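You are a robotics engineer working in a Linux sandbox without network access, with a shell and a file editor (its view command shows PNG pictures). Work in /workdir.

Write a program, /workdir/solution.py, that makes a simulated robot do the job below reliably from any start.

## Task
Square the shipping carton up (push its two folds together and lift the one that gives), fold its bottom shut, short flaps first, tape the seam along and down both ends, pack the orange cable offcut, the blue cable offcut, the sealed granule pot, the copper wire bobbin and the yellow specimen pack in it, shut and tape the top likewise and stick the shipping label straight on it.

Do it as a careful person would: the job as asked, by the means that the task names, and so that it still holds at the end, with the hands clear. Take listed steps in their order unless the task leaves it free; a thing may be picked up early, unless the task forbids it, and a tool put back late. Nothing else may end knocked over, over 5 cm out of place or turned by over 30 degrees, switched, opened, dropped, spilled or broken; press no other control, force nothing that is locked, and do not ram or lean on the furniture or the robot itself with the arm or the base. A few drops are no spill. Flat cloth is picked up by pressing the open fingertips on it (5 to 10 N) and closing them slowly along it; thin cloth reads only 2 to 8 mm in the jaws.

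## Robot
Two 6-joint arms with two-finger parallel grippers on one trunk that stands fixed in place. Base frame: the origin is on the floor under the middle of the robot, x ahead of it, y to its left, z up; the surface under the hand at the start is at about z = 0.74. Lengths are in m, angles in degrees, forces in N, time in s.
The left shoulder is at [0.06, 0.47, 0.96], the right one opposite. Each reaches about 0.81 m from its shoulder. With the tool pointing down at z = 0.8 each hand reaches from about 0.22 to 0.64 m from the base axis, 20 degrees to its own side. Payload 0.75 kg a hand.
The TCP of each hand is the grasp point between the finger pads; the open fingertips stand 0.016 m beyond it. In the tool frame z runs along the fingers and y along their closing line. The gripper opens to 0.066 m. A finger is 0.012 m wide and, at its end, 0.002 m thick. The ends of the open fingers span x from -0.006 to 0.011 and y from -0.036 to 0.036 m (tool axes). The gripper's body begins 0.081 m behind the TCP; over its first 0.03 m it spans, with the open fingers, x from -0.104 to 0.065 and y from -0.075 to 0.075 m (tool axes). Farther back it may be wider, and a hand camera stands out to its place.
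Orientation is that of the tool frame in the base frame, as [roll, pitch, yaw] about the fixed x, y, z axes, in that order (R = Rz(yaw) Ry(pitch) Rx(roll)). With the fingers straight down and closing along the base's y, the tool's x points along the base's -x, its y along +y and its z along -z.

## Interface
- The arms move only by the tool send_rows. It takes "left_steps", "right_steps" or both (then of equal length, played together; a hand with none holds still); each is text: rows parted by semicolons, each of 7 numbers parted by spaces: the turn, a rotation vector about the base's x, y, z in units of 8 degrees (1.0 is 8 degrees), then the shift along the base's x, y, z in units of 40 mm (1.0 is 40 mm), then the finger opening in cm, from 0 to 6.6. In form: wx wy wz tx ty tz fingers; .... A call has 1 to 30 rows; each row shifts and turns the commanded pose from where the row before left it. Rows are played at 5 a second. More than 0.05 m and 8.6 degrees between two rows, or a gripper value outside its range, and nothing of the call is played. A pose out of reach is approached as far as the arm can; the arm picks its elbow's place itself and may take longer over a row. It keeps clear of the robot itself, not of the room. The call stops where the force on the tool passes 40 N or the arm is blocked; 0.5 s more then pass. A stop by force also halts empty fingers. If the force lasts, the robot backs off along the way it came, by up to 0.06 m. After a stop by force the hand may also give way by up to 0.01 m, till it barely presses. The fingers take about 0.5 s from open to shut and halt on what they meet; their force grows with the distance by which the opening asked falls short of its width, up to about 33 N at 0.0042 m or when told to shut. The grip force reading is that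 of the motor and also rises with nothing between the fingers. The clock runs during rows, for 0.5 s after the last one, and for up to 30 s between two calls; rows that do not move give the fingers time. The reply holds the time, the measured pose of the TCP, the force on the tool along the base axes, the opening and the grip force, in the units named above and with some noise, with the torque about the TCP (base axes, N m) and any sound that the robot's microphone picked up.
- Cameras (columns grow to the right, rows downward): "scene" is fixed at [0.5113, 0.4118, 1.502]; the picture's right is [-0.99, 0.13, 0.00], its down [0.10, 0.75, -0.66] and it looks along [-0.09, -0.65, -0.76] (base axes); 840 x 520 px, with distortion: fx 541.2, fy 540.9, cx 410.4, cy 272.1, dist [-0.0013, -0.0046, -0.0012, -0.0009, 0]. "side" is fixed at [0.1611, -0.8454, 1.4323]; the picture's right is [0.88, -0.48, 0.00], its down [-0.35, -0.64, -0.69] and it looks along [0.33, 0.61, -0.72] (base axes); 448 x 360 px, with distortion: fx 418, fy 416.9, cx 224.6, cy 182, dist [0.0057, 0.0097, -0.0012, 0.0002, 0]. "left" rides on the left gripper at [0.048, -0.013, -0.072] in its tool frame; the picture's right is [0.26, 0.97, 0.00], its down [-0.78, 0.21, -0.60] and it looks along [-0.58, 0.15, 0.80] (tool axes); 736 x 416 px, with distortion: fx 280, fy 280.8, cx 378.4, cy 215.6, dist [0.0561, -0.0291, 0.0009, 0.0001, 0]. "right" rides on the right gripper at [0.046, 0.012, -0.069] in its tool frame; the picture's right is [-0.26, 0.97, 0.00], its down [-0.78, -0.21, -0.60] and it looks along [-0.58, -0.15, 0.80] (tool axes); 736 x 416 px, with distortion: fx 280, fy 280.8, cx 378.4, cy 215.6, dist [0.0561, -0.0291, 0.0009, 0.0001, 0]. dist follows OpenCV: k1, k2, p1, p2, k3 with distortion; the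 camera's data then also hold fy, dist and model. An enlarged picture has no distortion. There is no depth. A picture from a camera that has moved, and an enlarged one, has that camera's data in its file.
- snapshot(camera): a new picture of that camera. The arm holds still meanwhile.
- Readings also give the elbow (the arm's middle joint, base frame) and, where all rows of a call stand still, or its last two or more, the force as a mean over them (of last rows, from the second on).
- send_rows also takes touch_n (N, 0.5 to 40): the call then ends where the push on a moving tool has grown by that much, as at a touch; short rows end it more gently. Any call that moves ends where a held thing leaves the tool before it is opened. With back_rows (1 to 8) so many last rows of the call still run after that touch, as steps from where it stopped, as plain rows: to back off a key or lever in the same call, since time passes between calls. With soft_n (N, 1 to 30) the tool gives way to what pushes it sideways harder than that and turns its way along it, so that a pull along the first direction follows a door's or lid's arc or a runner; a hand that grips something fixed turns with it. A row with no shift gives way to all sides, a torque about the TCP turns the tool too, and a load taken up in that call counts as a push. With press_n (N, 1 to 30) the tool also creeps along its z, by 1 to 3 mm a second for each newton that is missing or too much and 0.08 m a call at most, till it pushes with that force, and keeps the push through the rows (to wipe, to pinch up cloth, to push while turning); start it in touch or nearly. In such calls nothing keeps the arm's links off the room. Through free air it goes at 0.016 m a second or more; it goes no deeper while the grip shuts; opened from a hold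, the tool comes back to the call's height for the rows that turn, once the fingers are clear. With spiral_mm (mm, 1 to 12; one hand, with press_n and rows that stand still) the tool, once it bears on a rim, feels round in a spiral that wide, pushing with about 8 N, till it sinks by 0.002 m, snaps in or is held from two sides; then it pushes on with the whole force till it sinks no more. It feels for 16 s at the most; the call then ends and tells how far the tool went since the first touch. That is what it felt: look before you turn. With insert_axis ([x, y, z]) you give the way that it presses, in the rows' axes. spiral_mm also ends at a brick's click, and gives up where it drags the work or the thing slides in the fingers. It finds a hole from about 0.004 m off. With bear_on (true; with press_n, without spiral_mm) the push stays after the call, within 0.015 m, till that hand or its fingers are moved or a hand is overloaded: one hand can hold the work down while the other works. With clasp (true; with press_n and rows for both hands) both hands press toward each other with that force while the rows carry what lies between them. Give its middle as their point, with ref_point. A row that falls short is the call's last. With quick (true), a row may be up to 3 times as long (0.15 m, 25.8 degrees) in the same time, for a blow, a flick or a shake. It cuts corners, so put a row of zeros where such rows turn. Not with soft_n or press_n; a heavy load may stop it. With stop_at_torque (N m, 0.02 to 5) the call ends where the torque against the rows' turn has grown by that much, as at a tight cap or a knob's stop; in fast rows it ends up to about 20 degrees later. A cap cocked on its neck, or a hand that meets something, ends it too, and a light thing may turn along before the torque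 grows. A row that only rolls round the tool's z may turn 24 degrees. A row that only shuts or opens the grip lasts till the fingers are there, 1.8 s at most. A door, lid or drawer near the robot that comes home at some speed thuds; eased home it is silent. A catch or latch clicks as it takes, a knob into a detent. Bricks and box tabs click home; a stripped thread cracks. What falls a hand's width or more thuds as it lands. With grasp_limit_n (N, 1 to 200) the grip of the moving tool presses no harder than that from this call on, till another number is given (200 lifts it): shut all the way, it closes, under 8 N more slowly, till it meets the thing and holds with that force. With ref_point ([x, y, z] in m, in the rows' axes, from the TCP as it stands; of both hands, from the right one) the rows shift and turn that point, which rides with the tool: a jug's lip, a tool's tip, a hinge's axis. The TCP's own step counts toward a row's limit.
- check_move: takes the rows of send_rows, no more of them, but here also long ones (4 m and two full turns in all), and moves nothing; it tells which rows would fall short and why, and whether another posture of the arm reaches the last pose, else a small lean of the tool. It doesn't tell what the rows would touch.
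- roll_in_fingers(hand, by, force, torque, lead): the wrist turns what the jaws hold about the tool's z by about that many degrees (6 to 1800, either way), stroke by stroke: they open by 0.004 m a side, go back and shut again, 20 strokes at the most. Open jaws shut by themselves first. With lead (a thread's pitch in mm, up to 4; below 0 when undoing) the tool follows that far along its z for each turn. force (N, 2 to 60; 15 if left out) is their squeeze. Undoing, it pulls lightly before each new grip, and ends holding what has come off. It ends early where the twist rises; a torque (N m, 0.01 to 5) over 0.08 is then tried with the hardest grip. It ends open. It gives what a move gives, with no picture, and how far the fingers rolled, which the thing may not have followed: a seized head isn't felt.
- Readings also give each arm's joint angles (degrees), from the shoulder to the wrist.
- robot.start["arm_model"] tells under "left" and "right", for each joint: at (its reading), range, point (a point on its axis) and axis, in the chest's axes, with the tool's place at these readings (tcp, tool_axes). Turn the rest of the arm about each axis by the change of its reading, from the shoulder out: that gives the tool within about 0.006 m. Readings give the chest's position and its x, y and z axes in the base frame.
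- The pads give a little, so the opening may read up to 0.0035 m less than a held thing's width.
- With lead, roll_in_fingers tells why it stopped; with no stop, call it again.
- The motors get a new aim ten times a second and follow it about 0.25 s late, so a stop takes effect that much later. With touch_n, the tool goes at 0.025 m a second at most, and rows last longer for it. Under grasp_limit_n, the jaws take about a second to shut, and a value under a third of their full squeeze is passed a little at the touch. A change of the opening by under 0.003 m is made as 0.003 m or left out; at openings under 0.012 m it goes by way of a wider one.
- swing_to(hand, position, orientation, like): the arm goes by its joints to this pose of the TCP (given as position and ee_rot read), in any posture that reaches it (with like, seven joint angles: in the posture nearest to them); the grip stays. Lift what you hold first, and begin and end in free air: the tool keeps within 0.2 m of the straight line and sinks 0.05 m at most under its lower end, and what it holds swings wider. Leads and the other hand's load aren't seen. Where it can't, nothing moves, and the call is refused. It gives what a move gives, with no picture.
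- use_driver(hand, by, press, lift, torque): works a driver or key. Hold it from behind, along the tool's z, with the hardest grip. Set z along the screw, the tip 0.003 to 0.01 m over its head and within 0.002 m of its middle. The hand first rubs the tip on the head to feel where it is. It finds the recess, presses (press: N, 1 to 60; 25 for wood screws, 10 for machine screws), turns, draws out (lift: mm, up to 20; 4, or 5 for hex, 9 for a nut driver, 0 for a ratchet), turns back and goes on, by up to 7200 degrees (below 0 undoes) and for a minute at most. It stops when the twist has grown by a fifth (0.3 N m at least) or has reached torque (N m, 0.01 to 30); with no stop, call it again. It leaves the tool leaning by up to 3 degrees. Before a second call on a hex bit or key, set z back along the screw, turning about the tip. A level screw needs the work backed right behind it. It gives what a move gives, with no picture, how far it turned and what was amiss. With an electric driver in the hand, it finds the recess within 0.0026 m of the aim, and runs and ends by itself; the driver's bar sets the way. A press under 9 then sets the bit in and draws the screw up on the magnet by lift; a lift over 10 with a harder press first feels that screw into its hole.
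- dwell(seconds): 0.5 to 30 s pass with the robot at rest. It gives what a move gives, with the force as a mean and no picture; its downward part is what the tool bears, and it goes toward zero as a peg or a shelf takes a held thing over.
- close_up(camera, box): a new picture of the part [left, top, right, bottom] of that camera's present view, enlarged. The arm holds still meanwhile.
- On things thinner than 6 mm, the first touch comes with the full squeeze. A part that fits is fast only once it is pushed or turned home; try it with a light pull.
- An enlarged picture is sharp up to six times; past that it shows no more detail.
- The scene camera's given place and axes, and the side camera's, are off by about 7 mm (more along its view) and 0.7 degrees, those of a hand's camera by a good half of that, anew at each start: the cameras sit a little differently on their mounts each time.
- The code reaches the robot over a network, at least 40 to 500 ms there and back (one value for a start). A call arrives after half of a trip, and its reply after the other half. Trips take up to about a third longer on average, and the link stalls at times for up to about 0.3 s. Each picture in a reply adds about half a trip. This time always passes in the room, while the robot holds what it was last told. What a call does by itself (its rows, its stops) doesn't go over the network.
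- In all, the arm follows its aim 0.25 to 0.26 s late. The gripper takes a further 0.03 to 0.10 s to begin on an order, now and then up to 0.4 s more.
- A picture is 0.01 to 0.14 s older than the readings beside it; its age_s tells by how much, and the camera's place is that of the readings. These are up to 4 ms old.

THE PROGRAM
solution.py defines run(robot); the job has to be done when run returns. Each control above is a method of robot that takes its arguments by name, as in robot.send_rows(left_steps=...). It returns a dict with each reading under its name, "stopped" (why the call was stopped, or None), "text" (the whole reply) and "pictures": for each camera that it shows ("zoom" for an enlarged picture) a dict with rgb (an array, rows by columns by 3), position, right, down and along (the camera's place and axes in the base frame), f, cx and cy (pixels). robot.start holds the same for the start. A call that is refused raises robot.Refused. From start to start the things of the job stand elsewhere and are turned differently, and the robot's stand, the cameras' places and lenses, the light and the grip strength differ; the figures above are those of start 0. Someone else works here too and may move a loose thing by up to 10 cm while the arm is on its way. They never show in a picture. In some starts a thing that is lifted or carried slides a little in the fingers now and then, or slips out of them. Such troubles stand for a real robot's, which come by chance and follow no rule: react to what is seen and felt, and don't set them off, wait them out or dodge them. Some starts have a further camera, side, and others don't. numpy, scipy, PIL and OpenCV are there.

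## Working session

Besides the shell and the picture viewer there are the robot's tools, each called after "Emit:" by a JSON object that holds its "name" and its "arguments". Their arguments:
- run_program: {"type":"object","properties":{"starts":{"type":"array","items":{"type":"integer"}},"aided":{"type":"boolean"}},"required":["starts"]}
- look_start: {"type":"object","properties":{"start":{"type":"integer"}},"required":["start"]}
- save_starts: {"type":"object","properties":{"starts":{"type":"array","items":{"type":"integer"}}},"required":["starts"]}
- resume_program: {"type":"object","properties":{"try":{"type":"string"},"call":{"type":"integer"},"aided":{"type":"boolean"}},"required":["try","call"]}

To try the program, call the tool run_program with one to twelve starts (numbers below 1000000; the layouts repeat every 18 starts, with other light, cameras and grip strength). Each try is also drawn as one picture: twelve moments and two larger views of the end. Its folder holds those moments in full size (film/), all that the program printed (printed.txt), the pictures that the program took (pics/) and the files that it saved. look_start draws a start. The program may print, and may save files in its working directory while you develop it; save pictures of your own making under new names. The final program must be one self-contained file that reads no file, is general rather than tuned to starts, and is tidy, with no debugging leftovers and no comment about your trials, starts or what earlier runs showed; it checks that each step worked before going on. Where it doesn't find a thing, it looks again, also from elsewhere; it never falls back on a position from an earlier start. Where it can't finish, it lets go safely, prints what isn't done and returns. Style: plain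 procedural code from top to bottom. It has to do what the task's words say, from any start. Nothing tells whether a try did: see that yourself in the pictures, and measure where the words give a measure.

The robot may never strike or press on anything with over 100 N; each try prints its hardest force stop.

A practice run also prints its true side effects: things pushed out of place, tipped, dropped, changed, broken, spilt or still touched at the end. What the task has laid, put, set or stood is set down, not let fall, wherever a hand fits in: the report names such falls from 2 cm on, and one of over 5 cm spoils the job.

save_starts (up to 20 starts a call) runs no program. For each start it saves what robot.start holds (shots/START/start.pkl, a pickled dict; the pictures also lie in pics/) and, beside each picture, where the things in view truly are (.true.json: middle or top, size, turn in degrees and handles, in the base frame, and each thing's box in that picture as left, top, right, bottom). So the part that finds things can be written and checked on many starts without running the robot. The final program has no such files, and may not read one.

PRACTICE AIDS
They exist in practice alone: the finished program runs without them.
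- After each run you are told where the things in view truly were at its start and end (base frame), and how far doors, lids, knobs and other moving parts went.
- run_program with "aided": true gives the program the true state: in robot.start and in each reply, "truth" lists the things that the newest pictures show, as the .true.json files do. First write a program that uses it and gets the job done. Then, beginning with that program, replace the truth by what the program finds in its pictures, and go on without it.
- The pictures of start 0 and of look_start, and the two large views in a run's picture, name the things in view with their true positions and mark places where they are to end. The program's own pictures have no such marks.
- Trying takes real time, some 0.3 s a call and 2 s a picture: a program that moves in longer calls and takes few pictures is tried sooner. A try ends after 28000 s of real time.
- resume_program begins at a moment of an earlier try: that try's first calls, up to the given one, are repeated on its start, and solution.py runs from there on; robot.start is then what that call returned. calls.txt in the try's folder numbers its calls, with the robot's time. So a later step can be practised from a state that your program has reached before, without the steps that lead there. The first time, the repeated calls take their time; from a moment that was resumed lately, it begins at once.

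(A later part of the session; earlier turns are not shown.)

```bash
cd /workdir; cat src/d_room.py src/g_carton.py
```

```text
# ---------------------------------------------------------------- room to move

# the boxes that hold the gripper's rail, its cameras and the wrist, in the tool frame
BODY = A([[(-0.028, -0.075, -0.125), (0.028, 0.075, -0.07)], [(-0.104, -0.035, -0.14), (0.065, 0.035, -0.078)],
          [(-0.05, -0.05, -0.26), (0.05, 0.05, -0.12)]])
BODY_CORNERS = np.concatenate([block(*box.T) for box in BODY])
PLATFORM = block((0.14, 0.17), (-0.6, 0.6), (0.8, 0.833))
REST = {"left": (A([0.27, 0.3, 1.08]), tool(0), OPEN), "right": (A([0.27, -0.55, 1.08]), tool(0), OPEN)}


def obstacles(*without):
    """Points on all known things but the named ones."""
    return np.concatenate([cloud for name, cloud in S["clouds"].items() if name not in without])


def apart(points, cloud):
    return cKDTree(cloud).query(points)[0].min()


def room(p, R, gap, cloud):
    """How far the hand at this pose is from a cloud of points, and its body from the table."""
    q = (cloud[np.abs(cloud - p + 0.1 * R[:, 2]).max(1) < 0.22] - p) @ R
    back = np.clip((TIP - q[:, 2]) / 0.075, 0, 1)
    fingers = np.max([np.abs(q[:, 0] - 0.002) - 0.009 - 0.006 * back, np.abs(q[:, 1]) - gap / 2 - 0.003 - 0.033 * back, np.abs(q[:, 2] + 0.03) - 0.046], 0)
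    body = np.maximum(BODY[:, :1] - q, q - BODY[:, 1:]).max(2)
    return min(fingers.min(initial=0.1), body.min(initial=0.1), p[2] + (BODY_CORNERS @ R[2]).min() - TABLE)


def raised(hand, p, R, z):
    """The point above p at height z, drawn toward the shoulder until the arm reaches it."""
    p = at_height(p, max(z, p[2]))
    for _ in range(12):
        p = p + at_height(SHOULDER[hand] - p, 0) * 0.03 * (joints_for(hand, p, R)[1] > STRETCH - 0.012)
    return p, R


def route(hand, p, R, gap=None):
    """Waypoints to a pose that keep the hand and its load clear of all known things, with no more of a detour than need be."""
    ends, cloud, load = [S["aim"][hand], (A(p), R)], obstacles(), S["load"].get(hand)
    tree = load is not None and cKDTree(cloud)

    def clear(q, Q):
        return min(room(q, Q, S["gap"][hand] if gap is None else gap, cloud), tree.query(q + load @ Q.T)[0].min() if tree else 1)

    def spare(q, Q, _):
        """Near its ends a way may pass as closely as they lie."""
        return clear(q, Q) - min(0.025, *(close + 0.2 * np.linalg.norm(np.r_[q - e, turn_between(Q, E) / 500]) for (e, E), close in zip(ends, at_ends)))

    at_ends, best = [clear(*end) - 0.003 for end in ends], (-9, None)
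    for rise, back in [(None, 0), *product((0, 0.04, 0.08, 0.13, 0.19, 0.26), (0, 0.07))]:
        backed = [(e - back * E[:, 2] * reaches(hand, e - back * E[:, 2], E), E) for e, E in ends]
        stops = ends if rise is None else [ends[0], backed[0], *(raised(hand, *end, max(e[2] for e, _ in ends) + rise) for end in backed), backed[1], ends[1]]
        way = [point for a, b in zip(stops, stops[1:]) if a[1] is not b[1] or b is ends[1] or np.any(a[0] != b[0]) for point in arc(hand, a, *b, gap)]
        worst = min(spare(*point) for point in way)
        if worst >= 0:
            return way
        best = max(best, (worst - len(way) / 20000, way), key=lambda tried: tried[0])
    return best[1]


def travel(left=None, right=None, **options):
    """Take one hand or both through free air to a waypoint. Gives None, or why they did not get there."""
    goals = {h: point for h, point in zip(HANDS, (left, right)) if point}
    why = go(**{h: route(h, *point) for h, point in goals.items()}, **options)
    if not why:
        for h in goals:
            rebase(h)
    return why


def vantage(hand, points, az=None, slope=55):
    """A free waypoint from which the hand's camera has these points in sight, looking about toward az and down by slope."""
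    points = points[::len(points) // 60 + 1]
    target, eye, cloud, ways = (points.min(0) + points.max(0)) / 2, S["eye"][hand], obstacles(), []
    az = azimuth(target - SHOULDER[hand]) if az is None else az
    for turn, steeper, aside in product(range(-45, 46, 15), (-20, -10, 0, 10, 20), (2, 10, 18)):
        R, sight = tool(az + turn, 54 - slope - steeper + aside), heading(az + turn) * cos(slope + steeper) - Z * sin(slope + steeper)
        for distance in (0.22, 0.28, 0.34, 0.4, 0.46, 0.52, 0.58):
            view = dict(eye, given=(target - distance * sight, R @ eye["given"][1]))
            pixels = project(view, points)[None]
            worth = 2 * in_frame(view, pixels).mean() + in_sight(view, pixels).mean() - abs(turn) / 300 - abs(steeper) / 200 - 0.6 * distance
            ways.append((worth, view["given"][0] - R @ eye["given"][0], R))
    for _, p, R in sorted(ways, key=lambda way: -way[0]):
        if p[0] > 0.2 and p[2] > 0.86 and reaches(hand, p, R) and room(p, R, OPEN, cloud) > 0.03:
            return p, R, OPEN
    return REST[hand]


def around(place, size):
    """Points on the table around a place."""
    return plan_grid(place[0] + A([-size, size]), place[1] + A([-size, size]), TABLE + 0.02, size / 3).reshape(-1, 3)


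def look_from(hand, p, R, gap=OPEN):
    travel(**{hand: (A(p), R, gap)})
    return look(hand)


# ---------------------------------------------------------------- the carton

HALF_LENGTH, HALF_WIDTH, HALF_HEIGHT, FLAP = 0.1235, 0.0885, 0.0505, 0.085
MIDDLE = {"lying": TABLE + HALF_WIDTH, "bottom up": TABLE + 0.136, "upright": TABLE + 0.0555}
# S["box"] holds x, y, the azimuth of its length, how far its walls are out of square, and how far its upper flaps are folded in:
# the short ones ahead and behind, the long ones on the left and on the right


def carton_parts(box, stance):
    """The corners of the carton's body and of its flaps."""
    x, y, az, skew = box[:4]
    along, across = X * HALF_LENGTH, heading(90 + skew) * HALF_WIDTH
    parts = [A([a * along + b * across + c * Z * HALF_HEIGHT for a, b, c in product((1, -1), repeat=3)])]
    for up, angles in ((Z, box[4:]), (-Z, [0] * 4 * (stance != "upright"))):
        for (out, side), angle in zip(((along, across), (-along, across), (across, along), (-across, along)), angles):
            tip = FLAP * (up * cos(angle) - unit(out) * sin(angle))
            parts.append(A([out + up * (HALF_HEIGHT + 0.002 * sin(angle)) + k * tip + j * (side - 0.003 * unit(side)) for k in (0, 1) for j in (1, -1)]))
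    return [frame(x, y, az, MIDDLE[stance])(part @ rot(X, 90 * (stance == "lying")).T) for part in parts]


def note_carton(box, stance=None):
    S["box"], S["stance"] = A(box, float), stance or S["stance"]
    body, *flaps = carton_parts(S["box"], S["stance"])
    faces = [body[[0, 1, 2, 3]], body[[4, 5, 6, 7]], body[[0, 1, 4, 5]], body[[2, 3, 6, 7]], *flaps]
    S["clouds"]["carton"] = np.concatenate([np.linspace(np.linspace(a, b, 16), np.linspace(c, d, 16), 16).reshape(-1, 3) for a, b, c, d in faces])
    S["clouds"].pop("flat", None)


def carton_axes():
    """The carton's middle on the floor, its azimuth, and the directions along it and across it."""
    x, y, az = S["box"][:3]
    return A([x, y, 0]), az, heading(az), heading(az + 90)


def best_fit(views, shape, guess, spread):
    """Fit a shape near a guess and, unless its outline agrees well, from other places up to 0.1 m off. None if none agrees."""
    best = (0.55, None)
    for dx, dy in sorted(product((0, 0.07, -0.07), repeat=2), key=np.linalg.norm):
        x, _, agree = fit(views, shape, guess + np.r_[dx, dy, np.zeros(len(guess) - 2)], spread, (36, 24, 16, 10, 6, 4, 3))
        best = max(best, (agree[:, 0].sum() / max(60, agree[:, 1].sum()), x), key=lambda tried: tried[0])
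        if best[0] > 0.75:
            break
    S["agreement"] = best[0]
    return best[1]


def see_carton(hands=HANDS, loose=15):
    """Look at the carton and note its pose and how its flaps stand; they may be as many degrees from their noted angles as loose says."""
    for turn, slope in ((0, 50), (25, 60), (-25, 40)):
        travel(**{h: vantage(h, S["clouds"]["carton"], {"left": -75, "right": 80}[h] + turn, slope) for h in hands})
        box = best_fit([look(h) for h in hands], lambda x: [("card", carton_parts(x, S["stance"]))], S["box"], [0.03, 0.03, 10, 6] + [loose] * 4)
        if box is not None:
            return note_carton(box)
    raise Failed("the carton was not found")


def see_flat():
    for turn, slope in ((0, 62), (25, 50), (-25, 70)):
        views = [look_from("right", *vantage("right", S["clouds"]["flat"], 20 + turn, slope))]
        flat = best_fit(views, flat_shape, S["at"]["flat"], (0.03, 0.03, 10))
        if flat is not None:
            return note("flat", flat)
    raise Failed("the flat carton was not found")


# ---------------------------------------------------------------- holding it between both hands

YAW_TILT, SET_TILT = 40, 60
SQUEEZE, LAG = 0.005, 0.008  # how far into its wall each hand is sent at first; how far the two together are to stay behind that


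def clasp_on(point, az, tilt, spin, clear=-SQUEEZE):
    """Waypoints that put the open fingertips of both hands at the carton's end walls, on either side of a point."""
    poses = {}
    for hand, inward, R in (("left", heading(az), tool(az, tilt, -spin)), ("right", -heading(az), tool(az + 180, tilt, spin))):
        poses[hand] = tip_at(point - inward * (HALF_LENGTH + clear + 0.006 * abs(R[:, 0] @ inward)), R, OPEN)
    return poses


def together(poses, **options):
    """Play a list of waypoints for both hands."""
    return go(**{h: [both[h] for both in poses] for h in HANDS}, **options)


def margin(poses, cloud):
    """The least leeway and room of some (hand, waypoint) pairs."""
    return min(min(leeway(h, p, R), room(p, R, gap, cloud) + 0.005) for h, (p, R, gap) in poses)


def clasp_margin(keys):
    return margin([pair for key in keys for pair in clasp_on(*key, 0.01).items()], obstacles("carton"))


def carry(keys):
    """Clasp the carton at the first of some poses, each given as for clasp_on, carry it through the others and let go."""
    if travel(**clasp_on(*keys[0], 0.022)):
        return
    settle(**clasp_on(*keys[0], 0.022))
    squeeze = SQUEEZE
    together([clasp_on(*keys[0])], step=0.005, hold=1)
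    for first, last in zip(keys, keys[1:]):
        lag = sum(sign * (S["aim"][h][0] - pose(h)[0]) @ heading(first[1]) for h, sign in zip(HANDS, (1, -1)))
        squeeze = np.clip(squeeze + (LAG - lag) / 2, 0.002, 0.012); print('  lag %.1f F'%(lag*1e3),*[int(A(S['reply'][h+'_contact_force'])@heading(first[1])) for h in HANDS])
        a, b = np.r_[first], np.r_[last]
        way = np.linspace(a, b, int(np.abs((b - a) / [0.012, 0.012, 0.012, 3, 4, 6]).max()) + 2)
        if together([clasp_on(k[:3], *k[3:], -squeeze) for k in way]):
            drop = min(fingertips(h)[2] for h in HANDS) - keys[-1][0][2]
            go(**{h: [shifted(h, -Z * drop)] for h in HANDS}, step=0.008)
            break
    apart_by = unit(at_height(fingertips("left") - fingertips("right"), 0)) * 0.03
    go(left=[shifted("left", apart_by)], right=[shifted("right", -apart_by)], step=0.006)
    for h in HANDS:
        rebase(h)
```

```bash
cd /workdir; cat src/h_square.py src/i_flaps.py src/j_tape.py; cat src/dev.py dev/s1.py dev/gun2.py; cat /tmp/v.py
```

```text
# ---------------------------------------------------------------- squaring the carton up

FOLD, SHORT_WALL = 0.2055, 0.17  # from the flat carton's middle to its folds; from a fold to the next crease
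LYING_CLASP, FLIP_HEIGHT = TABLE + 0.13, TABLE + 0.21


def knife(p, az, tilt, gap):
    """The waypoint with one finger above the other and the lower one's tip at p."""
    R = max((tool(az, tilt, roll) for roll in (90, -90)), key=lambda R: -R[0, 0])
    return tip_at(p + R[:, 1] * np.sign(R[2, 1]) * (gap / 2 + 0.001), R, gap)


def at_folds(flat, clear, z):
    """Waypoints that put the shut left hand at the left fold, and the slightly open right hand at the right one."""
    middle, reach = at_height(flat, z), heading(flat[2]) * (FOLD + clear)
    return {"left": knife(middle - reach, flat[2], 40, 0), "right": knife(middle + reach, flat[2] + 180, 35, 0.013)}


def tube_of(flat, skew=0):
    """The carton that a flat one opens into."""
    return np.r_[flat[:2] - heading(flat[2])[:2] * (0.085 + HALF_WIDTH * sin(skew)), flat[2], skew, 0, 0, 0, 0]


def squaring_place():
    """The place for the flat carton that leaves most room for opening it and turning it over."""
    cloud = obstacles("flat", *ITEMS)
    tree = cKDTree(cloud)

    def worth(flat):
        point = at_height(tube_of(flat), LYING_CLASP)
        poses = [*at_folds(flat, 0.015, TABLE + 0.02).items(), *clasp_on(point, flat[2], 90, 90, 0.025).items(),
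                 *clasp_on(at_height(point, FLIP_HEIGHT), flat[2], 90, 180).items()]
        swept = np.concatenate([frame(*flat)(flat_rim), frame(*flat)(leaning)])
        least = min(tree.query(swept)[0].min(), flat[0] - S["edge"] - 0.035, margin(poses, cloud), 0.025)
        return least - 0.03 * np.linalg.norm((flat - [0.35, -0.3, -90]) * [1, 1, 0.004])

    flat_rim = filled(FLAT, 0.03)
    leaning = A([(-FOLD - k * lean, t, k) for t in np.linspace(-0.137, 0.137, 10) for k in np.arange(0, 0.13, 0.02) for lean in (0, 0.5, 1)])
    return max(map(A, product(np.arange(0.32, 0.43, 0.015), np.arange(-0.36, -0.14, 0.02), (-96, -90, -84))), key=worth)


def press_on(hand, *points):
    """The most upright orientation in which a hand's open fingertips can press on all these points, or None."""
    cloud = obstacles("flat")
    for tilt, turn in product(range(0, 56, 5), (0, -15, -30, 15)):
        R = tool(azimuth(points[0] - SHOULDER[hand]) + turn, tilt)
        if margin([(hand, tip_at(p, R, OPEN)) for p in points], cloud) > 0.012:
            return R
    return None


def give(hand, p):
    """How far a hand's command has to lie below a surface at p for each newton of push."""
    return 0.005 * np.linalg.norm((p - SHOULDER[hand])[:2]) ** 2


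def drag_flat(goal):
    """Slide the flat carton to its place under the fingertips. It takes both hands to turn it."""
    for _ in range(6):
        see_flat()
        flat = S["at"]["flat"]
        if np.linalg.norm(flat[:2] - goal[:2]) < 0.011 and abs(flat[2] - goal[2]) < 6:
            return
        across = np.clip(0.35 - frame(*flat)((-0.17, 0, 0))[0], -0.09, 0.09)
        spots, target = {"left": (-0.17, across, 0.01), "right": (0.1, 0, 0.011)}, goal.copy()
        facing = {h: press_on(h, frame(*flat)(spot), frame(*goal)(spot)) for h, spot in spots.items()}
        if facing["left"] is None or facing["right"] is None:
            spots, target[2] = {"right": (0, 0, 0.011)}, flat[2]
            target[1] += 0.03 * (abs(flat[2] - goal[2]) >= 6)
            while apart(frame(*target)(filled(FLAT, 0.02)), obstacles("flat", "platform")) < 0.012 and np.linalg.norm(target - flat) > 0.02:
                target += (flat - target) * 0.15
            facing["right"] = press_on("right", *(frame(*at)(spots["right"]) for at in (flat, target)))
        if facing["right"] is None:
            break

        def pressing(at, force):
            return {h: tip_at(frame(*at)(spot) - Z * force * give(h, frame(*at)(spot)), facing[h], OPEN) for h, spot in spots.items()}

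        travel(**{h: (p + Z * 0.025, R, gap) for h, (p, R, gap) in pressing(flat, 0).items()})
        go(**{h: [pressing(at, 7)[h] for at in (flat, target)] for h in spots}, step=0.008); show('drag',list(spots))
        go(**{h: [shifted(h, at_height(S["aim"][h][0] - pose(h)[0], 0))] for h in spots}, step=0.004)
        go(**{h: [shifted(h, Z * 0.06)] for h in spots}, step=0.02)
        note("flat", target)
    if np.linalg.norm((S["at"]["flat"] - goal) * [1, 1, 0.003]) > 0.035:
        raise Failed("the flat carton could not be drawn to where both hands reach it")


def open_flat():
    """Push the folds together and lift the right one, over and past the upright, since the creases spring back."""
    flat = S["at"]["flat"]
    e = heading(flat[2])
    travel(**at_folds(flat, 0.015, TABLE + 0.025))
    settle(**at_folds(flat, 0.015, TABLE + 0.025))
    together([at_folds(flat, 0.015, TABLE - 0.002)], step=0.006)
    go(left=[shifted("left", e * 0.017 - Z * 0.002)], right=[shifted("right", -e * 0.019)], step=0.004)
    show('push')
    start = pose("right")[0]

    def raise_wall(first, last, push):
        return move("right", *[(start + SHORT_WALL * (e * (cos(w) - 1) + Z * (sin(w) - sin(2))) - push * (e * cos(min(w, 90)) + Z * sin(min(w, 90))),)
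                               for w in np.linspace(first, last, int(abs(last - first) / 2) + 1)[1:]])

    raise_wall(2, 80, 0.006)
    move("left", shifted("left", -e * 0.06 + Z * 0.03), shifted("left", -e * 0.14 + Z * 0.1), step=0.025)
    raise_wall(80, 136, 0.006); show(136,'right')
    wait(25)
    raise_wall(136, 88, 0.005)
    move("right", shifted("right", Z * 0.04 + e * 0.03), step=0.006)
    note_carton(tube_of(flat), "lying")
    see_carton(loose=2)


def work_place():
    return A([np.clip(S["edge"] + 0.115, 0.35, 0.385), -0.17, -47])


def moving_keys(start, end, stance):
    z = MIDDLE[stance] + 0.01
    return [(at_height(at, z + lift), at[2], YAW_TILT, 0) for at, lift in ((start, 0), (start, 0.025), (end, 0.025), (end, -0.003))]


def standing_place(stance, y):
    """A place for the carton to stand squarely before the robot, near y, from which both hands can take it to the work place."""
    cloud = obstacles("carton", *ITEMS)

    def worth(place):
        body = filled(carton_parts(np.r_[place, np.zeros(5)], stance)[0] * [1, 1, 0] + Z * 0.8, 0.03)
        least = min(clasp_margin(moving_keys(place, place, stance)[:2]), apart(body, cloud), place[0] - S["edge"] - 0.06, 0.025)
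        return least - 0.05 * np.linalg.norm(place[:2] - [work_place()[0], y])

    return max((A([x, y + dy, -90]) for x in np.arange(0.31, 0.4, 0.015) for dy in np.arange(-0.06, 0.09, 0.02)), key=worth)


def stand_bottom_up():
    """Clasp the lying carton and turn its bottom flaps up."""
    centre, az, e, n = carton_axes()
    rise = LYING_CLASP - MIDDLE["lying"]
    point = at_height(centre, LYING_CLASP) - e * rise * sin(S["box"][3])
    place = standing_place("bottom up", -0.17)
    there = at_height(place, MIDDLE["bottom up"] - 0.002) + X * rise
    high, over = at_height(point, FLIP_HEIGHT), at_height(there, FLIP_HEIGHT)
    carry([(point, az, 90, 90), (high, az, 90, 90), (high, az, 90, 180), (over, -90, 90, 180), (over, -90, SET_TILT, 180), (there, -90, SET_TILT, 180)])
    note_carton(np.r_[place, S["box"][3], 0, 0, 0, 0], "bottom up")
    see_carton(loose=3)


def carry_to(place):
    """Clasp the standing carton and put it at another place."""
    for _ in range(3):
        carry(moving_keys(S["box"], place, S["stance"]))
        note_carton(np.r_[place, S["box"][3:]])
        see_carton(loose=8)
        if np.linalg.norm((S["box"][:3] - place) * [1, 1, 0.003]) < 0.018:
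            return
    raise Failed("the carton could not be put in place")


# ---------------------------------------------------------------- the flaps

def carton_top():
    return MIDDLE[S["stance"]] + HALF_HEIGHT + 0.003


def flap_tips(out, hinge, facing, first, last, radius=0.063, side=1, along=0):
    """Waypoints for both hands' shut fingertips on an opposite pair of flaps, from one fold angle to another.

    The right hand takes the flap that lies toward out; hinge is the hinges' distance from the middle and their depth below the top.
    The fingers lie on the flaps' outer faces, or with side -1 on their inner faces."""
    middle = at_height(S["box"], carton_top() - hinge[1]) + along
    return {h: [tip_at(middle + way * hinge[0] + radius * (Z * cos(t) - way * sin(t)) + side * 0.004 * (Z * sin(t) + way * cos(t)), facing(h, t), 0)
                for t in np.linspace(first, last, int(abs(last - first) / 6) + 2)] for h, way in (("right", out), ("left", -out))}


def bend_pair(out, hinge, facing, first, last, back, seconds, **how):
    """Bend two flaps from one angle to another at once, hold them there so that the creases take it, and ease them back."""
    ready = {h: way[0] for h, way in flap_tips(out, hinge, facing, first, last, **how).items()}
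    travel(**{h: (p + Z * 0.05, R, gap) for h, (p, R, gap) in ready.items()})
    together([ready], step=0.015)
    if not go(**flap_tips(out, hinge, facing, first, last, **how)):
        show('bent'); carton()
        wait(seconds)
        go(**flap_tips(out, hinge, facing, last, back, **how))
    go(left=[shifted("left", Z * 0.08 - out * 0.03)], right=[shifted("right", Z * 0.08 + out * 0.03)])


def fold_short_flaps():
    _, az, e, _ = carton_axes()

    def facing(hand, t):
        return tool(az, np.interp(t, (90, 135), (36, 24))) if hand == "left" else tool(az + 180, 18)

    bend_pair(e, (0.12, 0.006), facing, -28, 140, 70, 25)
    note_carton(np.r_[S["box"][:4], 90, 90, S["box"][6:]])
    see_carton()


def fold_long_flaps():
    _, az, _, n = carton_axes()
    bend_pair(-n, (0.0865, 0.002), lambda hand, t: tool(az - 38, 48) if hand == "left" else tool(az + 127, 40), min(S["box"][6:]) - 28, 98, 35, 5, radius=0.066)
    note_carton(np.r_[S["box"][:6], 53, 53])
    see_carton()


# ---------------------------------------------------------------- the tape gun

GUN_GRIP, GUN_TILT, GUN_HANG = 0.052, 25, 52  # where on its handle it is taken, at what tilt, and how far it then swings in the fingers


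def gun_in_hand(x):
    """The gun's origin and axes in the tool frame, from how far it has swung and twisted, and slid along its three axes."""
    G = rot(Z, 180) @ rot(Y, x[0]) @ DOWN @ rot(Z, x[1])
    return A([0.002, 0, -0.009]) - G @ (A([GUN_GRIP - 0.004, 0, 0]) + x[2:5]), G


def roller_at(p, forward, lean):
    """The waypoint that puts the gun's roller at p, its nose leaning that far from straight down toward the way it goes."""
    origin, G = gun_in_hand(S["gun"])
    nose, roll = forward * sin(lean) - Z * cos(lean), -forward * cos(lean) - Z * sin(lean)
    R = np.stack([nose, roll, np.cross(nose, roll)], 1) @ G.T
    return p - R @ (origin + G @ ROLLER), R


def gun_grip(place, tilt):
    return at_height(frame(*place)(X * GUN_GRIP), TABLE + 0.021), tool(place[2], tilt, 180)


def take_gun():
    for _ in range(4):
        was = S["at"][GUN]
        if not seek(GUN, [look_from("right", *vantage("right", S["clouds"][GUN], was[2], 70))]):
            search(GUN)
        p, R = gun_grip(S["at"][GUN], GUN_TILT)
        travel(right=(p - 0.05 * R[:, 2], R, 0.045))
        settle(right=(p - 0.05 * R[:, 2], R))
        if not touch("right", 0.05 * R[:, 2], 12):
            grip("right", 0, hold=4)
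            move("right", shifted("right", Z * 0.1, tool(S["at"][GUN][2], 35, 180)), step=0.006, turn=1)
            move("right", shifted("right", Z * 0.08), step=0.012, hold=2)
            if 0.015 < opening("right") < 0.027:
                S["gun"] = A([GUN_HANG, 0, 0, 0, 0], float)
                origin, G = gun_in_hand(S["gun"])
                S["load"]["right"] = origin + np.concatenate([filled(part, 0.025) for part in (HANDLE, ROLL, NOSE)]) @ G.T
                del S["clouds"][GUN]
                return
        let_go("right", 0.045)
    raise Failed("the tape gun could not be taken")


def put_gun_back():
    """Nose first, so that it swings level in the fingers as it comes down."""
    place = S.setdefault("gun home", S["at"][GUN])
    p, R = gun_grip(place, 33)
    travel(right=(p + Z * 0.1, R))
    move("right", (p + Z * 0.002,), step=0.006, hold=2)
    let_go("right", 0.045)
    note(GUN, place)

# ================================================================ DEV ONLY
import glob, pickle, copy, time, traceback
np.set_printoptions(precision=4, suppress=True, linewidth=200)
_log=open('log.txt','w'); _hist={}
def print(*a):
    _log.write(' '.join(str(x) for x in a)+'\n'); _log.flush()
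def _key(): r=S['reply']; return (r['time_s'],tuple(r['left_position']),tuple(r['right_position']))
class _R:
    def __init__(s,r): s._r=r; s.start=r.start; s.Refused=r.Refused
    def __getattr__(s,n):
        f=getattr(s._r,n)
        def g(**k):
            r=f(**k); m=re.search(r'heard: .*',r.get('text',''))
            if m: print('    ~',m.group(0)[7:90])
            return r
        return g
def init(robot):
    begin(_R(robot))
    if robot.start['time_s']>0:
        best=(9,None,None); k=_key()
        for f in sorted(glob.glob('/workdir/runs/*/state2.pkl')):
            for kk,v in pickle.load(open(f,'rb')).items():
                d=abs(kk[0]-k[0])*0.001+np.abs(A(kk[1])-k[1]).max()+np.abs(A(kk[2])-k[2]).max()
                if d<=best[0]: best=(d,f,v)
        S.update(best[2])
        S.setdefault('packed',[])
        print('resumed',best[1][14:-11],'%.4f'%best[0],S.get('stage'))
def mark(tag=''):
    S['reply']=S['robot'].dwell(seconds=0.5); S['stage']=tag
    _hist[_key()]=copy.deepcopy({k:v for k,v in S.items() if k not in('robot','reply')}); pickle.dump(_hist,open('state2.pkl','wb')); print('MARK',tag,'t=',S['reply']['time_s'])
def f3(v,k=1000): return ' '.join('%d'%round(x*k) for x in v)
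def show(tag,hs=HANDS,q=False):
    r=S['reply']
    print(' ',tag,*[f"{h[0]}({f3(fingertips(h))}) e({f3(pose(h)[0]-S['aim'][h][0])}) F({f3(r[h+'_contact_force'],1)})"+(f" q({f3(np.delete(r[h+'_joint angles'],2),1)})" if q else '') for h in ([hs] if isinstance(hs,str) else hs)])
_go=go
def go(**kw):
    why=_go(**kw)
    if why and 'changed by as much' not in why: print('  STOP',why.replace('the force on the tool','F').replace(' hand out of reach, approached as far as the arm can','').replace(' (1 is at the shoulder)','')[:90])
    return why
def truth(name):
    for t in S['reply'].get('truth',[]):
        if t['name']==name: return t
def snap(cam='scene'):
    S['reply']={**S['reply'],**S['robot'].snapshot(camera=cam)}; return S['reply']['pictures'][cam]
def carton(tag=''):
    o={}
    for t in S['reply'].get('truth',[]):
        n=t['name'].replace('shipping carton','').strip()
        if 'carton' in t['name'] and 'now' in t:
            k=''.join(w[0] for w in n.split()); v=t['now']
            if k=='bw': v=180-v
            if k[1]=='w': k='W'
            o[k[:2]]='%s=%.0f'%(k[:2],v)
        elif t['name']=='shipping carton': o['A']="C(%s) yaw%d"%(f3(t['centre']),t['yaw'])
        elif n=='inside top' and t['centre'][2]>0.84: o['B']='M(%s)'%f3(t['centre'])
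    print('   T',tag,' '.join(o[k] for k in sorted(o,key=lambda k:k[::-1]) if not o[k].endswith(('=0','=-0','=1','=-1'))))
def wall():
    for t in S['reply'].get('truth',[]):
        if t['name'].endswith(('left wall','right wall')): return t['now']
        if t['name'].endswith('back wall'): return 180-t['now']
def cframe():
    if truth('shipping carton') is None: snap('scene')
    if truth('shipping carton') is None: snap('side')
    t=truth('shipping carton'); c=A(t['centre']); c[2]=TABLE; a=t['yaw']; return c,a,heading(a),heading(a+90)
def zoomat(cam,P,half):
    if cam in HANDS or 'cam'+cam not in S: S['cam'+cam]={k:A(v) for k,v in snap(cam).items() if k!='rgb'}
    p=S['cam'+cam]; d=A(P)-p['position']; z=d@p['along']; c=A([p['f']*(d@p['right'])/z+p['cx'],p['f']*(d@p['down'])/z+p['cy']]); r=half*p['f']/np.linalg.norm(d)
    S['reply']={**S['reply'],**S['robot'].close_up(camera=cam,box=[int(b) for b in(max(0,c[0]-r*1.6),max(0,c[1]-r),c[0]+r*1.6,c[1]+r)])}
def chk(h,w,tag=''):
    q,D=joints_for(h,w[0],w[1]); print('  ik',tag,h[0],'D=%.3f'%D,f3(q,1),'' if reaches(h,w[0],w[1]) else 'NO')

_looks=[]; _look=look; S_TRUTH={}
def look(camera):
    r=S['robot'].snapshot(camera=camera); v=view_of(camera,r['pictures'][camera])
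    for t in r.get('truth',[]): S_TRUTH[t['name']]=t
    S['reply']={**S['reply'],'truth':r.get('truth',[])}
    _looks.append(dict(camera=camera,at=np.round(v['given'][0],4),reply={k:x for k,x in S['reply'].items() if k not in('pictures','text')},tag=S.get('tag',''),error=dict(S['error']),grey=dict(S['grey']),extra=copy.deepcopy({k:S[k] for k in('box','gun','flat') if k in S})))
    pickle.dump(_looks,open('looks.pkl','wb')); return v

def wrapf(name,after=None):
    f=globals()[name]
    def g(*a,**k):
        S['tag']=name if name!='survey' else 'survey'; t=time.process_time(); r=f(*a,**k)
        if after: after(a,r)
        return r
    globals()[name]=g
def _box(a,r): print('  BOX',S['stance'],f3(S['box'][:2]),f3(S['box'][2:],1),'agree %.2f'%S['agreement']); carton()
def _flat(a,r):
    t=S_TRUTH.get('shipping carton'); print('  FLAT',f3(S['at']['flat'][:2]),'%.1f'%S['at']['flat'][2],'true',f3((A(t['centre'])+0.085*heading(t['yaw']))[:2]) if t else '',t and t['yaw'])
def _surv(a,r): print('  edge %.3f'%S['edge'],'leaflet',S['at'].get('leaflet'))
wrapf('see_carton',_box); wrapf('see_flat',_flat); wrapf('survey',_surv); wrapf('search',lambda a,r:print('  searched',a[0]))
wrapf('take',lambda a,r:print('  [%d] take'%S['reply']['time_s'],a[0],a[1][:10],r,'tilt %d'%np.degrees(np.arccos(min(1,-a[2][2,2]))),'gap %.1f'%(opening(a[0])*1e3)))
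wrapf('set_down',lambda a,r:print('  set',a[0],f3(a[2][:2]),'%d'%a[2][2],r)); wrapf('move_item')
wrapf('touch',lambda a,r:r and print('    touched',a[0],f3(fingertips(a[0])),'F',f3(S['reply'][a[0]+'_contact_force'],1)))
def stages(robot,steps):
    init(robot); names=[n for n,_ in steps]; first=names.index(S['stage'])+1 if S.get('stage') in names else 0
    for n,f in steps[first:]:
        try: f()
        except Failed as e: print('FAILED',n,e); snap('scene'); return
        except Exception: print('CRASH',traceback.format_exc()[-700:]); return
        mark(n)
def plan(): S['goal']=squaring_place(); print('goal',S['goal']); clear_table(max(0.03,S['goal'][1]+FOLD+0.14))
STEPS=[('survey',survey),('cleared',plan),('dragged',lambda:drag_flat(S['goal'])),('opened',open_flat),('stood',stand_bottom_up),('atwork',lambda:carry_to(work_place())),
 ('shorts',fold_short_flaps),('longs',fold_long_flaps),('gun',gun_pics)]
def run(robot): stages(robot,STEPS)
def true_gun():
    for cam in('side','left','scene','right'):
        if truth('red tape gun') is None: snap(cam)
    t=truth('red tape gun'); p,R=pose('right'); R=R@rot(Z,180)
    h=R.T@(A(t['handles'][0])-p); d=R.T@(A(t['centre'])-A(t['handles'][0]))
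    a=np.degrees(np.arctan2(d[2],-d[0])); s=np.degrees(np.arcsin(d[1]/np.linalg.norm(d)))-10.3
    o,G=gun_in_hand(A([a,s,0,0,0])); return np.r_[a,s,G.T@(o-rot(Z,180)@h)]
def gun_pics():
    take_gun(); c,az,e,n=carton_axes(); top=at_height(c,carton_top())
    w=roller_at(top+e*0.03+Z*0.09,-e,0); chk('right',w); travel(right=w); S['tag']='gun'
    for a,sl in((az,15),(az-25,25),(az+15,30)): look_from('left',*vantage('left',pose('right')[0]+S['load']['right']@pose('right')[1].T,a,sl))
    x=true_gun(); print('gun',f3(x[:2],1),f3(x[2:]),'gap %.1f'%(opening('right')*1e3))
NOPLAN=1; exec(open('/workdir/dev/t_plan.py').read())
V=loadrun('049_start31',['survey']); F=dict(S['fingers']); setup(13); S['fingers']=F
for h in HANDS:
    view=[v for v in V if v['camera']==h][0]; (p,R),(place,axes)=view['read'],view['given']
    S['eye'][h]=dict(camera=h,K=view['K'],size=view['size'],open=True,read=None,given=((place-p)@R,R.T@axes))
for box,st in(((0.35,-0.17,-47,0,0,0,0,0),'bottom up'),((0.385,-0.17,-47,0,90,90,53,53),'upright'),((0.33,-0.2,-90,0,0,0,0,0),'lying')):
    note_carton(box,st)
    for h,az in(('left',-75),('right',80)):
        t=time.time(); p,R,_=vantage(h,S['clouds']['carton'],az,50); e=S['eye'][h]; v=dict(e,given=(p+R@e['given'][0],R@e['given'][1])); px=project(v,S['clouds']['carton'])[None]
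        print(st,h,p,'az %d tilt %d'%(azimuth(-R[:,0]),np.degrees(np.arcsin(-R[2,0]))),'%.2f %.2f'%(in_frame(v,px).mean(),in_sight(v,px).mean()),joints_for(h,p,R)[0].round(),'%.1fs'%(time.time()-t))
for flat in((0.355,-0.307,-122),(0.324,-0.36,-84)):
    ps=[frame(*f)((-0.17,np.clip(0.35-frame(*flat)((-0.17,0,0))[0],-0.09,0.09),0.01)) for f in(flat,(0.33,flat[1],-90))]; S['clouds'].pop('carton',0); print(press_on('left',*ps) is not None)
```

```bash
cd /workdir; cat src/b_vision.py src/e_survey.py
```

```text
# ---------------------------------------------------------------- pictures

# hue from, hue to, strength from, strength to, least brightness; all against the grey of the table
COLOURS = {"card": (42, 95, 0.14, 0.55, 0.25), "yellow": (76, 100, 0.42, 9, 0.2), "tape": (48, 75, 0.5, 9, 0.2),
           "orange": (20, 48, 0.36, 9, 0.3), "copper": (25, 55, 0.4, 9, 0.1), "red": (-12, 17, 0.25, 9, 0.2),
           "blue": (200, 260, 0.25, 9, 0.15)}
DARK = 0.36
MARGIN = 8


def view_of(camera, picture):
    """A picture without its distortion, with the camera's data and, for a hand's camera, that hand's reading."""
    K = A([[picture["f"], 0, picture["cx"]], [0, picture.get("fy", picture["f"]), picture["cy"]], [0, 0, 1]])
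    size = picture["rgb"].shape[1::-1]
    maps = cv2.initUndistortRectifyMap(K, A(picture.get("dist", np.zeros(5)), float), None, K, size, cv2.CV_32FC1)
    rgb = cv2.remap(np.ascontiguousarray(picture["rgb"], np.float32), *maps, cv2.INTER_LINEAR, borderMode=cv2.BORDER_REPLICATE)
    view = dict(camera=camera, K=K, size=A(size), given=(A(picture["position"]), A([picture[k] for k in ("right", "down", "along")]).T),
                read=reading(camera) if camera in HANDS else None)
    rgb = cv2.GaussianBlur(rgb, (0, 0), 0.7)
    if camera not in S["grey"]:
        S["grey"][camera] = table_grey(view, rgb)
    view["rgb"] = rgb / S["grey"][camera]
    red, green, blue = np.log(view["rgb"] + 0.04).transpose(2, 0, 1)
    view.update(hue=np.degrees(np.arctan2(green - blue, red - green)), strength=np.hypot(red - green, green - blue),
                bright=view["rgb"].max(2), white=np.minimum(green, blue) / 0.3, dull=-np.minimum(green, blue) / 0.3)
    view["open"] = camera in HANDS and opening(camera) > OPEN - 0.004
    return view


def table_grey(view, rgb):
    spots = np.mgrid[0.25:0.62:0.004, -0.7:0.3:0.004, TABLE:TABLE + 1].reshape(3, -1).T
    colours = sample(rgb, project(view, spots)[None])[0]
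    steps = np.abs(np.diff(np.log(colours + 5), axis=1))
    return np.median(colours[(steps.max(1) < 0.17) & (colours[:, 1] > 65)], 0).astype(np.float32)


def look(camera):
    return view_of(camera, S["robot"].snapshot(camera=camera)["pictures"][camera])


def placed(view, error=None):
    """The true place and axes of the camera that took a picture."""
    if not view["read"]:
        return view["given"]
    error = S["error"][view["camera"]] if error is None else error
    if view.get("known", (None,))[0] != error.tobytes():
        (p, R), (place, axes) = view["read"], view["given"]
        q, Q = bent(view["camera"], p, R, error[:6], error[6:9])
        view["known"] = error.tobytes(), (q + Q @ R.T @ (place - p + axes @ error[9:12]), Q @ R.T @ axes @ turned(error[12:]))
    return view["known"][1]


def project(view, points, error=None):
    place, axes = placed(view, error)
    d = (A(points) - place) @ axes
    return d[..., :2] / np.maximum(d[..., 2:], 0.01) * np.diag(view["K"])[:2] + view["K"][:2, 2]


def on_level(view, pixels, z):
    """Where the rays through these pixels meet the height z."""
    place, axes = placed(view)
    flat = (A(pixels, float) - view["K"][:2, 2]) / np.diag(view["K"])[:2]
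    rays = flat @ axes[:, :2].T + axes[:, 2]
    return place + rays * (z - place[2]) / np.minimum(rays[..., 2:], -0.02)


def sample(image, pixels):
    return cv2.remap(image, np.float32(np.clip(pixels, -9, 9999)), None, cv2.INTER_LINEAR, borderValue=0)


def in_frame(view, pixels):
    return ((pixels > MARGIN) & (pixels < view["size"] - MARGIN)).all(-1)


def in_sight(view, pixels):
    """Which of these pixels lie in the picture and are not hidden by the hand's own fingers."""
    fingers = S["fingers"][view["camera"]] if view["open"] and view["camera"] in S["fingers"] else np.float32(view["bright"] < DARK)
    return in_frame(view, pixels) & (sample(fingers, pixels) < 0.5)


def ramp(value, at, width):
    return np.clip((value - at) / width + 0.5, 0, 1)


def likeness(view, colour):
    """How much each pixel looks like a colour, from 0 to 1."""
    if colour not in view:
        first, last, weak, strong, dim = COLOURS[colour]
        off = np.abs(wrap(view["hue"] - (first + last) / 2))
        view[colour] = np.float32(ramp(-off, (first - last) / 2, 8) * ramp(view["strength"], weak, 0.6 * weak)
                                  * ramp(-view["strength"], -strong, 0.15) * ramp(view["bright"], dim, 0.1))
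    return view[colour]


# ---------------------------------------------------------------- fitting shapes to outlines

def outline(view, corners, sizes, clear):
    """Points on the outline of a union of convex parts, each as two corners, a share between them and an outward normal."""
    ends = np.cumsum([0, *sizes])
    hulls = [a + cv2.convexHull(np.float32(corners[a:b]), returnPoints=False)[:, 0] for a, b in zip(ends, ends[1:])]
    cover = np.zeros(view["size"][::-1], np.float32)
    for hull in hulls:
        cv2.fillConvexPoly(cover, np.int32(np.round(corners[hull] * 16)), 1, shift=4)
    i, j = np.concatenate(hulls), np.concatenate([np.roll(hull, -1) for hull in hulls])
    length = np.linalg.norm(corners[j] - corners[i], axis=1)
    count = np.clip(np.round(length / 6), 1, 400).astype(int) * (length > 1)
    i, j, t = np.repeat(i, count), np.repeat(j, count), np.concatenate([(np.arange(n) + 0.5) / max(n, 1) for n in count])[:, None]
    points, normals = corners[i] * (1 - t) + corners[j] * t, (corners[j] - corners[i]) @ [[0, -1], [1, 0]] / np.repeat(length, count)[:, None]
    beyond = sample(cover, points[None] + normals[None] * np.linspace(2, clear, 4)[:, None, None]) if len(i) else np.zeros((1, 0))
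    keep = in_frame(view, points) & (beyond.max(0) < 0.5)
    return i[keep], j[keep], t[keep], points[keep], normals[keep]


def match(view, corners, sizes, colour, width):
    """Seek the edge of a colour across the outline, up to width pixels off. Dark pixels may be fingers and tell nothing."""
    i, j, t, points, normals = outline(view, corners, sizes, max(2.5, width / 2))
    steps = np.arange(-width - 2, width + 2.01, 0.5)
    pixels = points[:, None] + normals[:, None] * steps[:, None]
    if not len(i):
        return i, j, t, points, normals, 0
    like, lit = sample(likeness(view, colour), pixels), in_sight(view, pixels)
    if colour in COLOURS:
        lit &= (sample(view["bright"], pixels) > DARK) | (like > 0.5)
    drop = (like[:, :-8] - like[:, 8:]) * lit[:, 8:] * lit[:, :-8]
    offsets = steps[4:-4]
    best = np.argmax(np.minimum(drop, 1 + drop / 10) * (1 - 0.35 * (offsets / width) ** 2), 1)
    peak = drop[np.arange(len(i)), best]
    weights = np.maximum(drop - 0.4 * peak[:, None], 0) * (np.abs(np.arange(len(offsets)) - best[:, None]) <= 6)
    found = peak > 0.5
    edges = points + normals * (weights @ offsets / (weights.sum(1) + 1e-9))[:, None]
    seen = found | (lit[:, len(steps) // 2 - 5] & lit[:, len(steps) // 2 + 5])
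    return i[found], j[found], t[found], edges[found], normals[found], seen.sum()


def fit(views, shape, guess, spread, widths=(20, 12, 6, 3), errors=None, more=None):
    """Fit the parameters of a shape, a list of (colour, convex parts), to its outlines in the views.

    Gives the parameters, how far each may still be off, and for each view how many outline points agree and how many were seen."""
    guess, spread = A(guess, float), A(spread, float)
    x = guess.copy()

    def drawn(x):
        bodies = [(colour, np.concatenate(parts), [len(part) for part in parts]) for colour, parts in shape(x)]
        return [(view, project(view, points, errors and errors(x)[view["camera"]]), sizes, colour)
                for view in views for colour, points, sizes in bodies]

    def misses(x):
        return [((c[i] * (1 - t) + c[j] * t - edges) * normals).sum(1) for (_, c, _, _), (i, j, t, edges, normals, _) in zip(drawn(x), matches)]

    def misfit(x):
        return np.concatenate([*misses(x), more(x) if more else []])

    for width in widths:
        matches = [match(*body, width) for body in drawn(x)]
        r = misfit(x)
        J = np.stack([(misfit(x + step) - r) / 0.01 for step in np.diag(spread) * 0.01], 1)
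        move_by, held = np.zeros(len(x)), len(r) - (len(more(x)) if more else 0)
        for scale in np.geomspace(width / 2, max(1, width / 6), 6):
            weights = np.r_[0.1 / (1 + ((r + J @ move_by)[:held] / scale) ** 2) ** 2 / max(1, width / 4), np.ones(len(r) - held)]
            H = J.T @ (J * weights[:, None]) + np.eye(len(x))
            move_by = -np.linalg.solve(H, J.T @ (weights * r) + (x - guess) / spread)
        x = x + move_by * spread
    agree = A([((np.abs(miss) < 2).sum(), m[5]) for miss, m in zip(misses(x), matches)]).reshape(len(views), -1, 2).sum(1)
    return x, np.sqrt(np.diag(np.linalg.inv(H))) * spread, agree


def frame(x, y, az, z=TABLE):
    """A function that takes points from a thing's own axes to the base frame."""
    R = rot(Z, az)
    return lambda points: A(points, float) @ R.T + [x, y, z]


def block(x, y, z):
    return A([(a, b, c) for a in x for b in y for c in z], float)


def drum(radius, z, centre=(0, 0), corners=16):
    return A([(centre[0] + radius * cos(a), centre[1] + radius * sin(a), h) for a in np.arange(corners) * 360 / corners for h in z])


# ---------------------------------------------------------------- the survey

LOOKOUTS = {
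    "right": [((0.25, -0.33, 1.12), (0, 0, 0)), ((0.4, -0.25, 1), (-60, 40, 180)), ((0.3, -0.15, 1), (75, 40, 90)),
              ((0.4, -0.2, 1), (150, 30, -90)), ((0.3, -0.45, 1), (60, 50, 180)), ((0.36, -0.6, 1.1), (0, 0, 0))],
    "left": [((0.4, 0.24, 1.08), (0, 0, 0)), ((0.4, 0.05, 1), (-120, 20, -90)), ((0.4, 0.2, 1), (-135, 50, 0)),
             ((0.35, 0.1, 1), (-30, 50, 180)), ((0.25, 0.05, 1.1), (15, 20, 180)), ((0.25, 0.15, 1.1), (0, 0, 0))]}
FLAT = block((-0.2055, 0.2055), (-0.1365, 0.1365), (0, 0.013))


def note(name, place, floor=TABLE):
    """Keep a thing's place, and the points that it fills."""
    if name == GUN:
        parts = [part + Z * (GUN_HEIGHT - TABLE) for part in (HANDLE, ROLL, NOSE)]
    elif name == "leaflet":
        parts = [block((k, k + 0.001), (-0.21, 0.21), (k * 1.43, k * 1.43 + 0.001)) for k in np.arange(0, 0.19, 0.01)]
    else:
        parts = [item_corners(name)] if name in ITEMS else [FLAT] if name == "flat" else [FEEDER, block((-0.057, -0.026), (-0.04, 0.04), (0.07, 0.075))]
    S["at"][name] = A(place)
    S["clouds"][name] = np.concatenate([filled(frame(*place, floor)(part)) for part in parts])


def seek(name, views, near=None):
    """Find a thing in these views, within 0.14 m of a place if one is given, and note where it is."""
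    if name in ITEMS:
        ranges = [(v - 0.2, v + 0.2) for v in near[:2]] if near is not None else ((S["edge"] - 0.05, 0.8), (-0.45, S["side"] + 0.05))
        place = find_item(views, name, *ranges)
    else:
        place = {GUN: find_gun, "label": find_label}[name](views)
    if place is not None:
        note(name, place)
    return place is not None


def search(name):
    """Look for a thing from one place after another until it is found."""
    spots = [("right", (0.4, -0.6)), ("right", (0.5, -0.45)), ("right", (0.45, -0.75))] if name == GUN else [
        ("left", (0.42, 0.12)), ("left", (0.42, 0.35)), ("left", (0.55, 0.1)), ("right", (0.42, -0.1)), ("right", (0.42, -0.4))]
    for slope, (hand, spot) in product((65, 50), spots):
        travel(**{h: REST[h] for h in HANDS if h != hand})
        if seek(name, [look_from(hand, *vantage(hand, around(spot, 0.15), slope=slope))]):
            return
    raise Failed("the %s was not found" % name)


def survey():
    """Calibrate both arms on the flat carton, and find all things."""
    S["clouds"]["platform"] = filled(PLATFORM, 0.02)
    for lift in (0, 0.02, 0.04):
        views = []
        travel(**REST)
        for hand, lookouts in LOOKOUTS.items():
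            views += [look_from(hand, p + Z * lift, tool(*angles)) for p, angles in lookouts]
            travel(**{hand: REST[hand]})
        rough = find_flat(views)
        if rough is not None:
            flat, errors, agree = calibrate(views, rough)
            if all(sum(good > max(30, 0.75 * seen) for good, seen in half) >= 3 for half in np.split(agree, 2)):
                break
    else:
        raise Failed("the flat carton was not found")
    S["error"] = errors
    by_hand = {h: [view for view in views if view["camera"] == h] for h in HANDS}
    for h in HANDS:
        rebase(h)
        view = by_hand[h][0]
        (p, R), (place, axes) = view["read"], view["given"]
        S["eye"][h] = dict(camera=h, K=view["K"], size=view["size"], open=True, read=None, given=((place - p) @ R, R.T @ axes))
        S["fingers"][h] = finger_mask(by_hand[h])
    note("flat", flat)
    S["edge"], S["side"], leaflet = find_table(views)
    if leaflet is not None:
        note("leaflet", leaflet)
    for name in [name for name in (GUN, "label", *ITEMS) if not seek(name, by_hand["right"][::5] if name == GUN else by_hand["left"])]:
        search(name)
```

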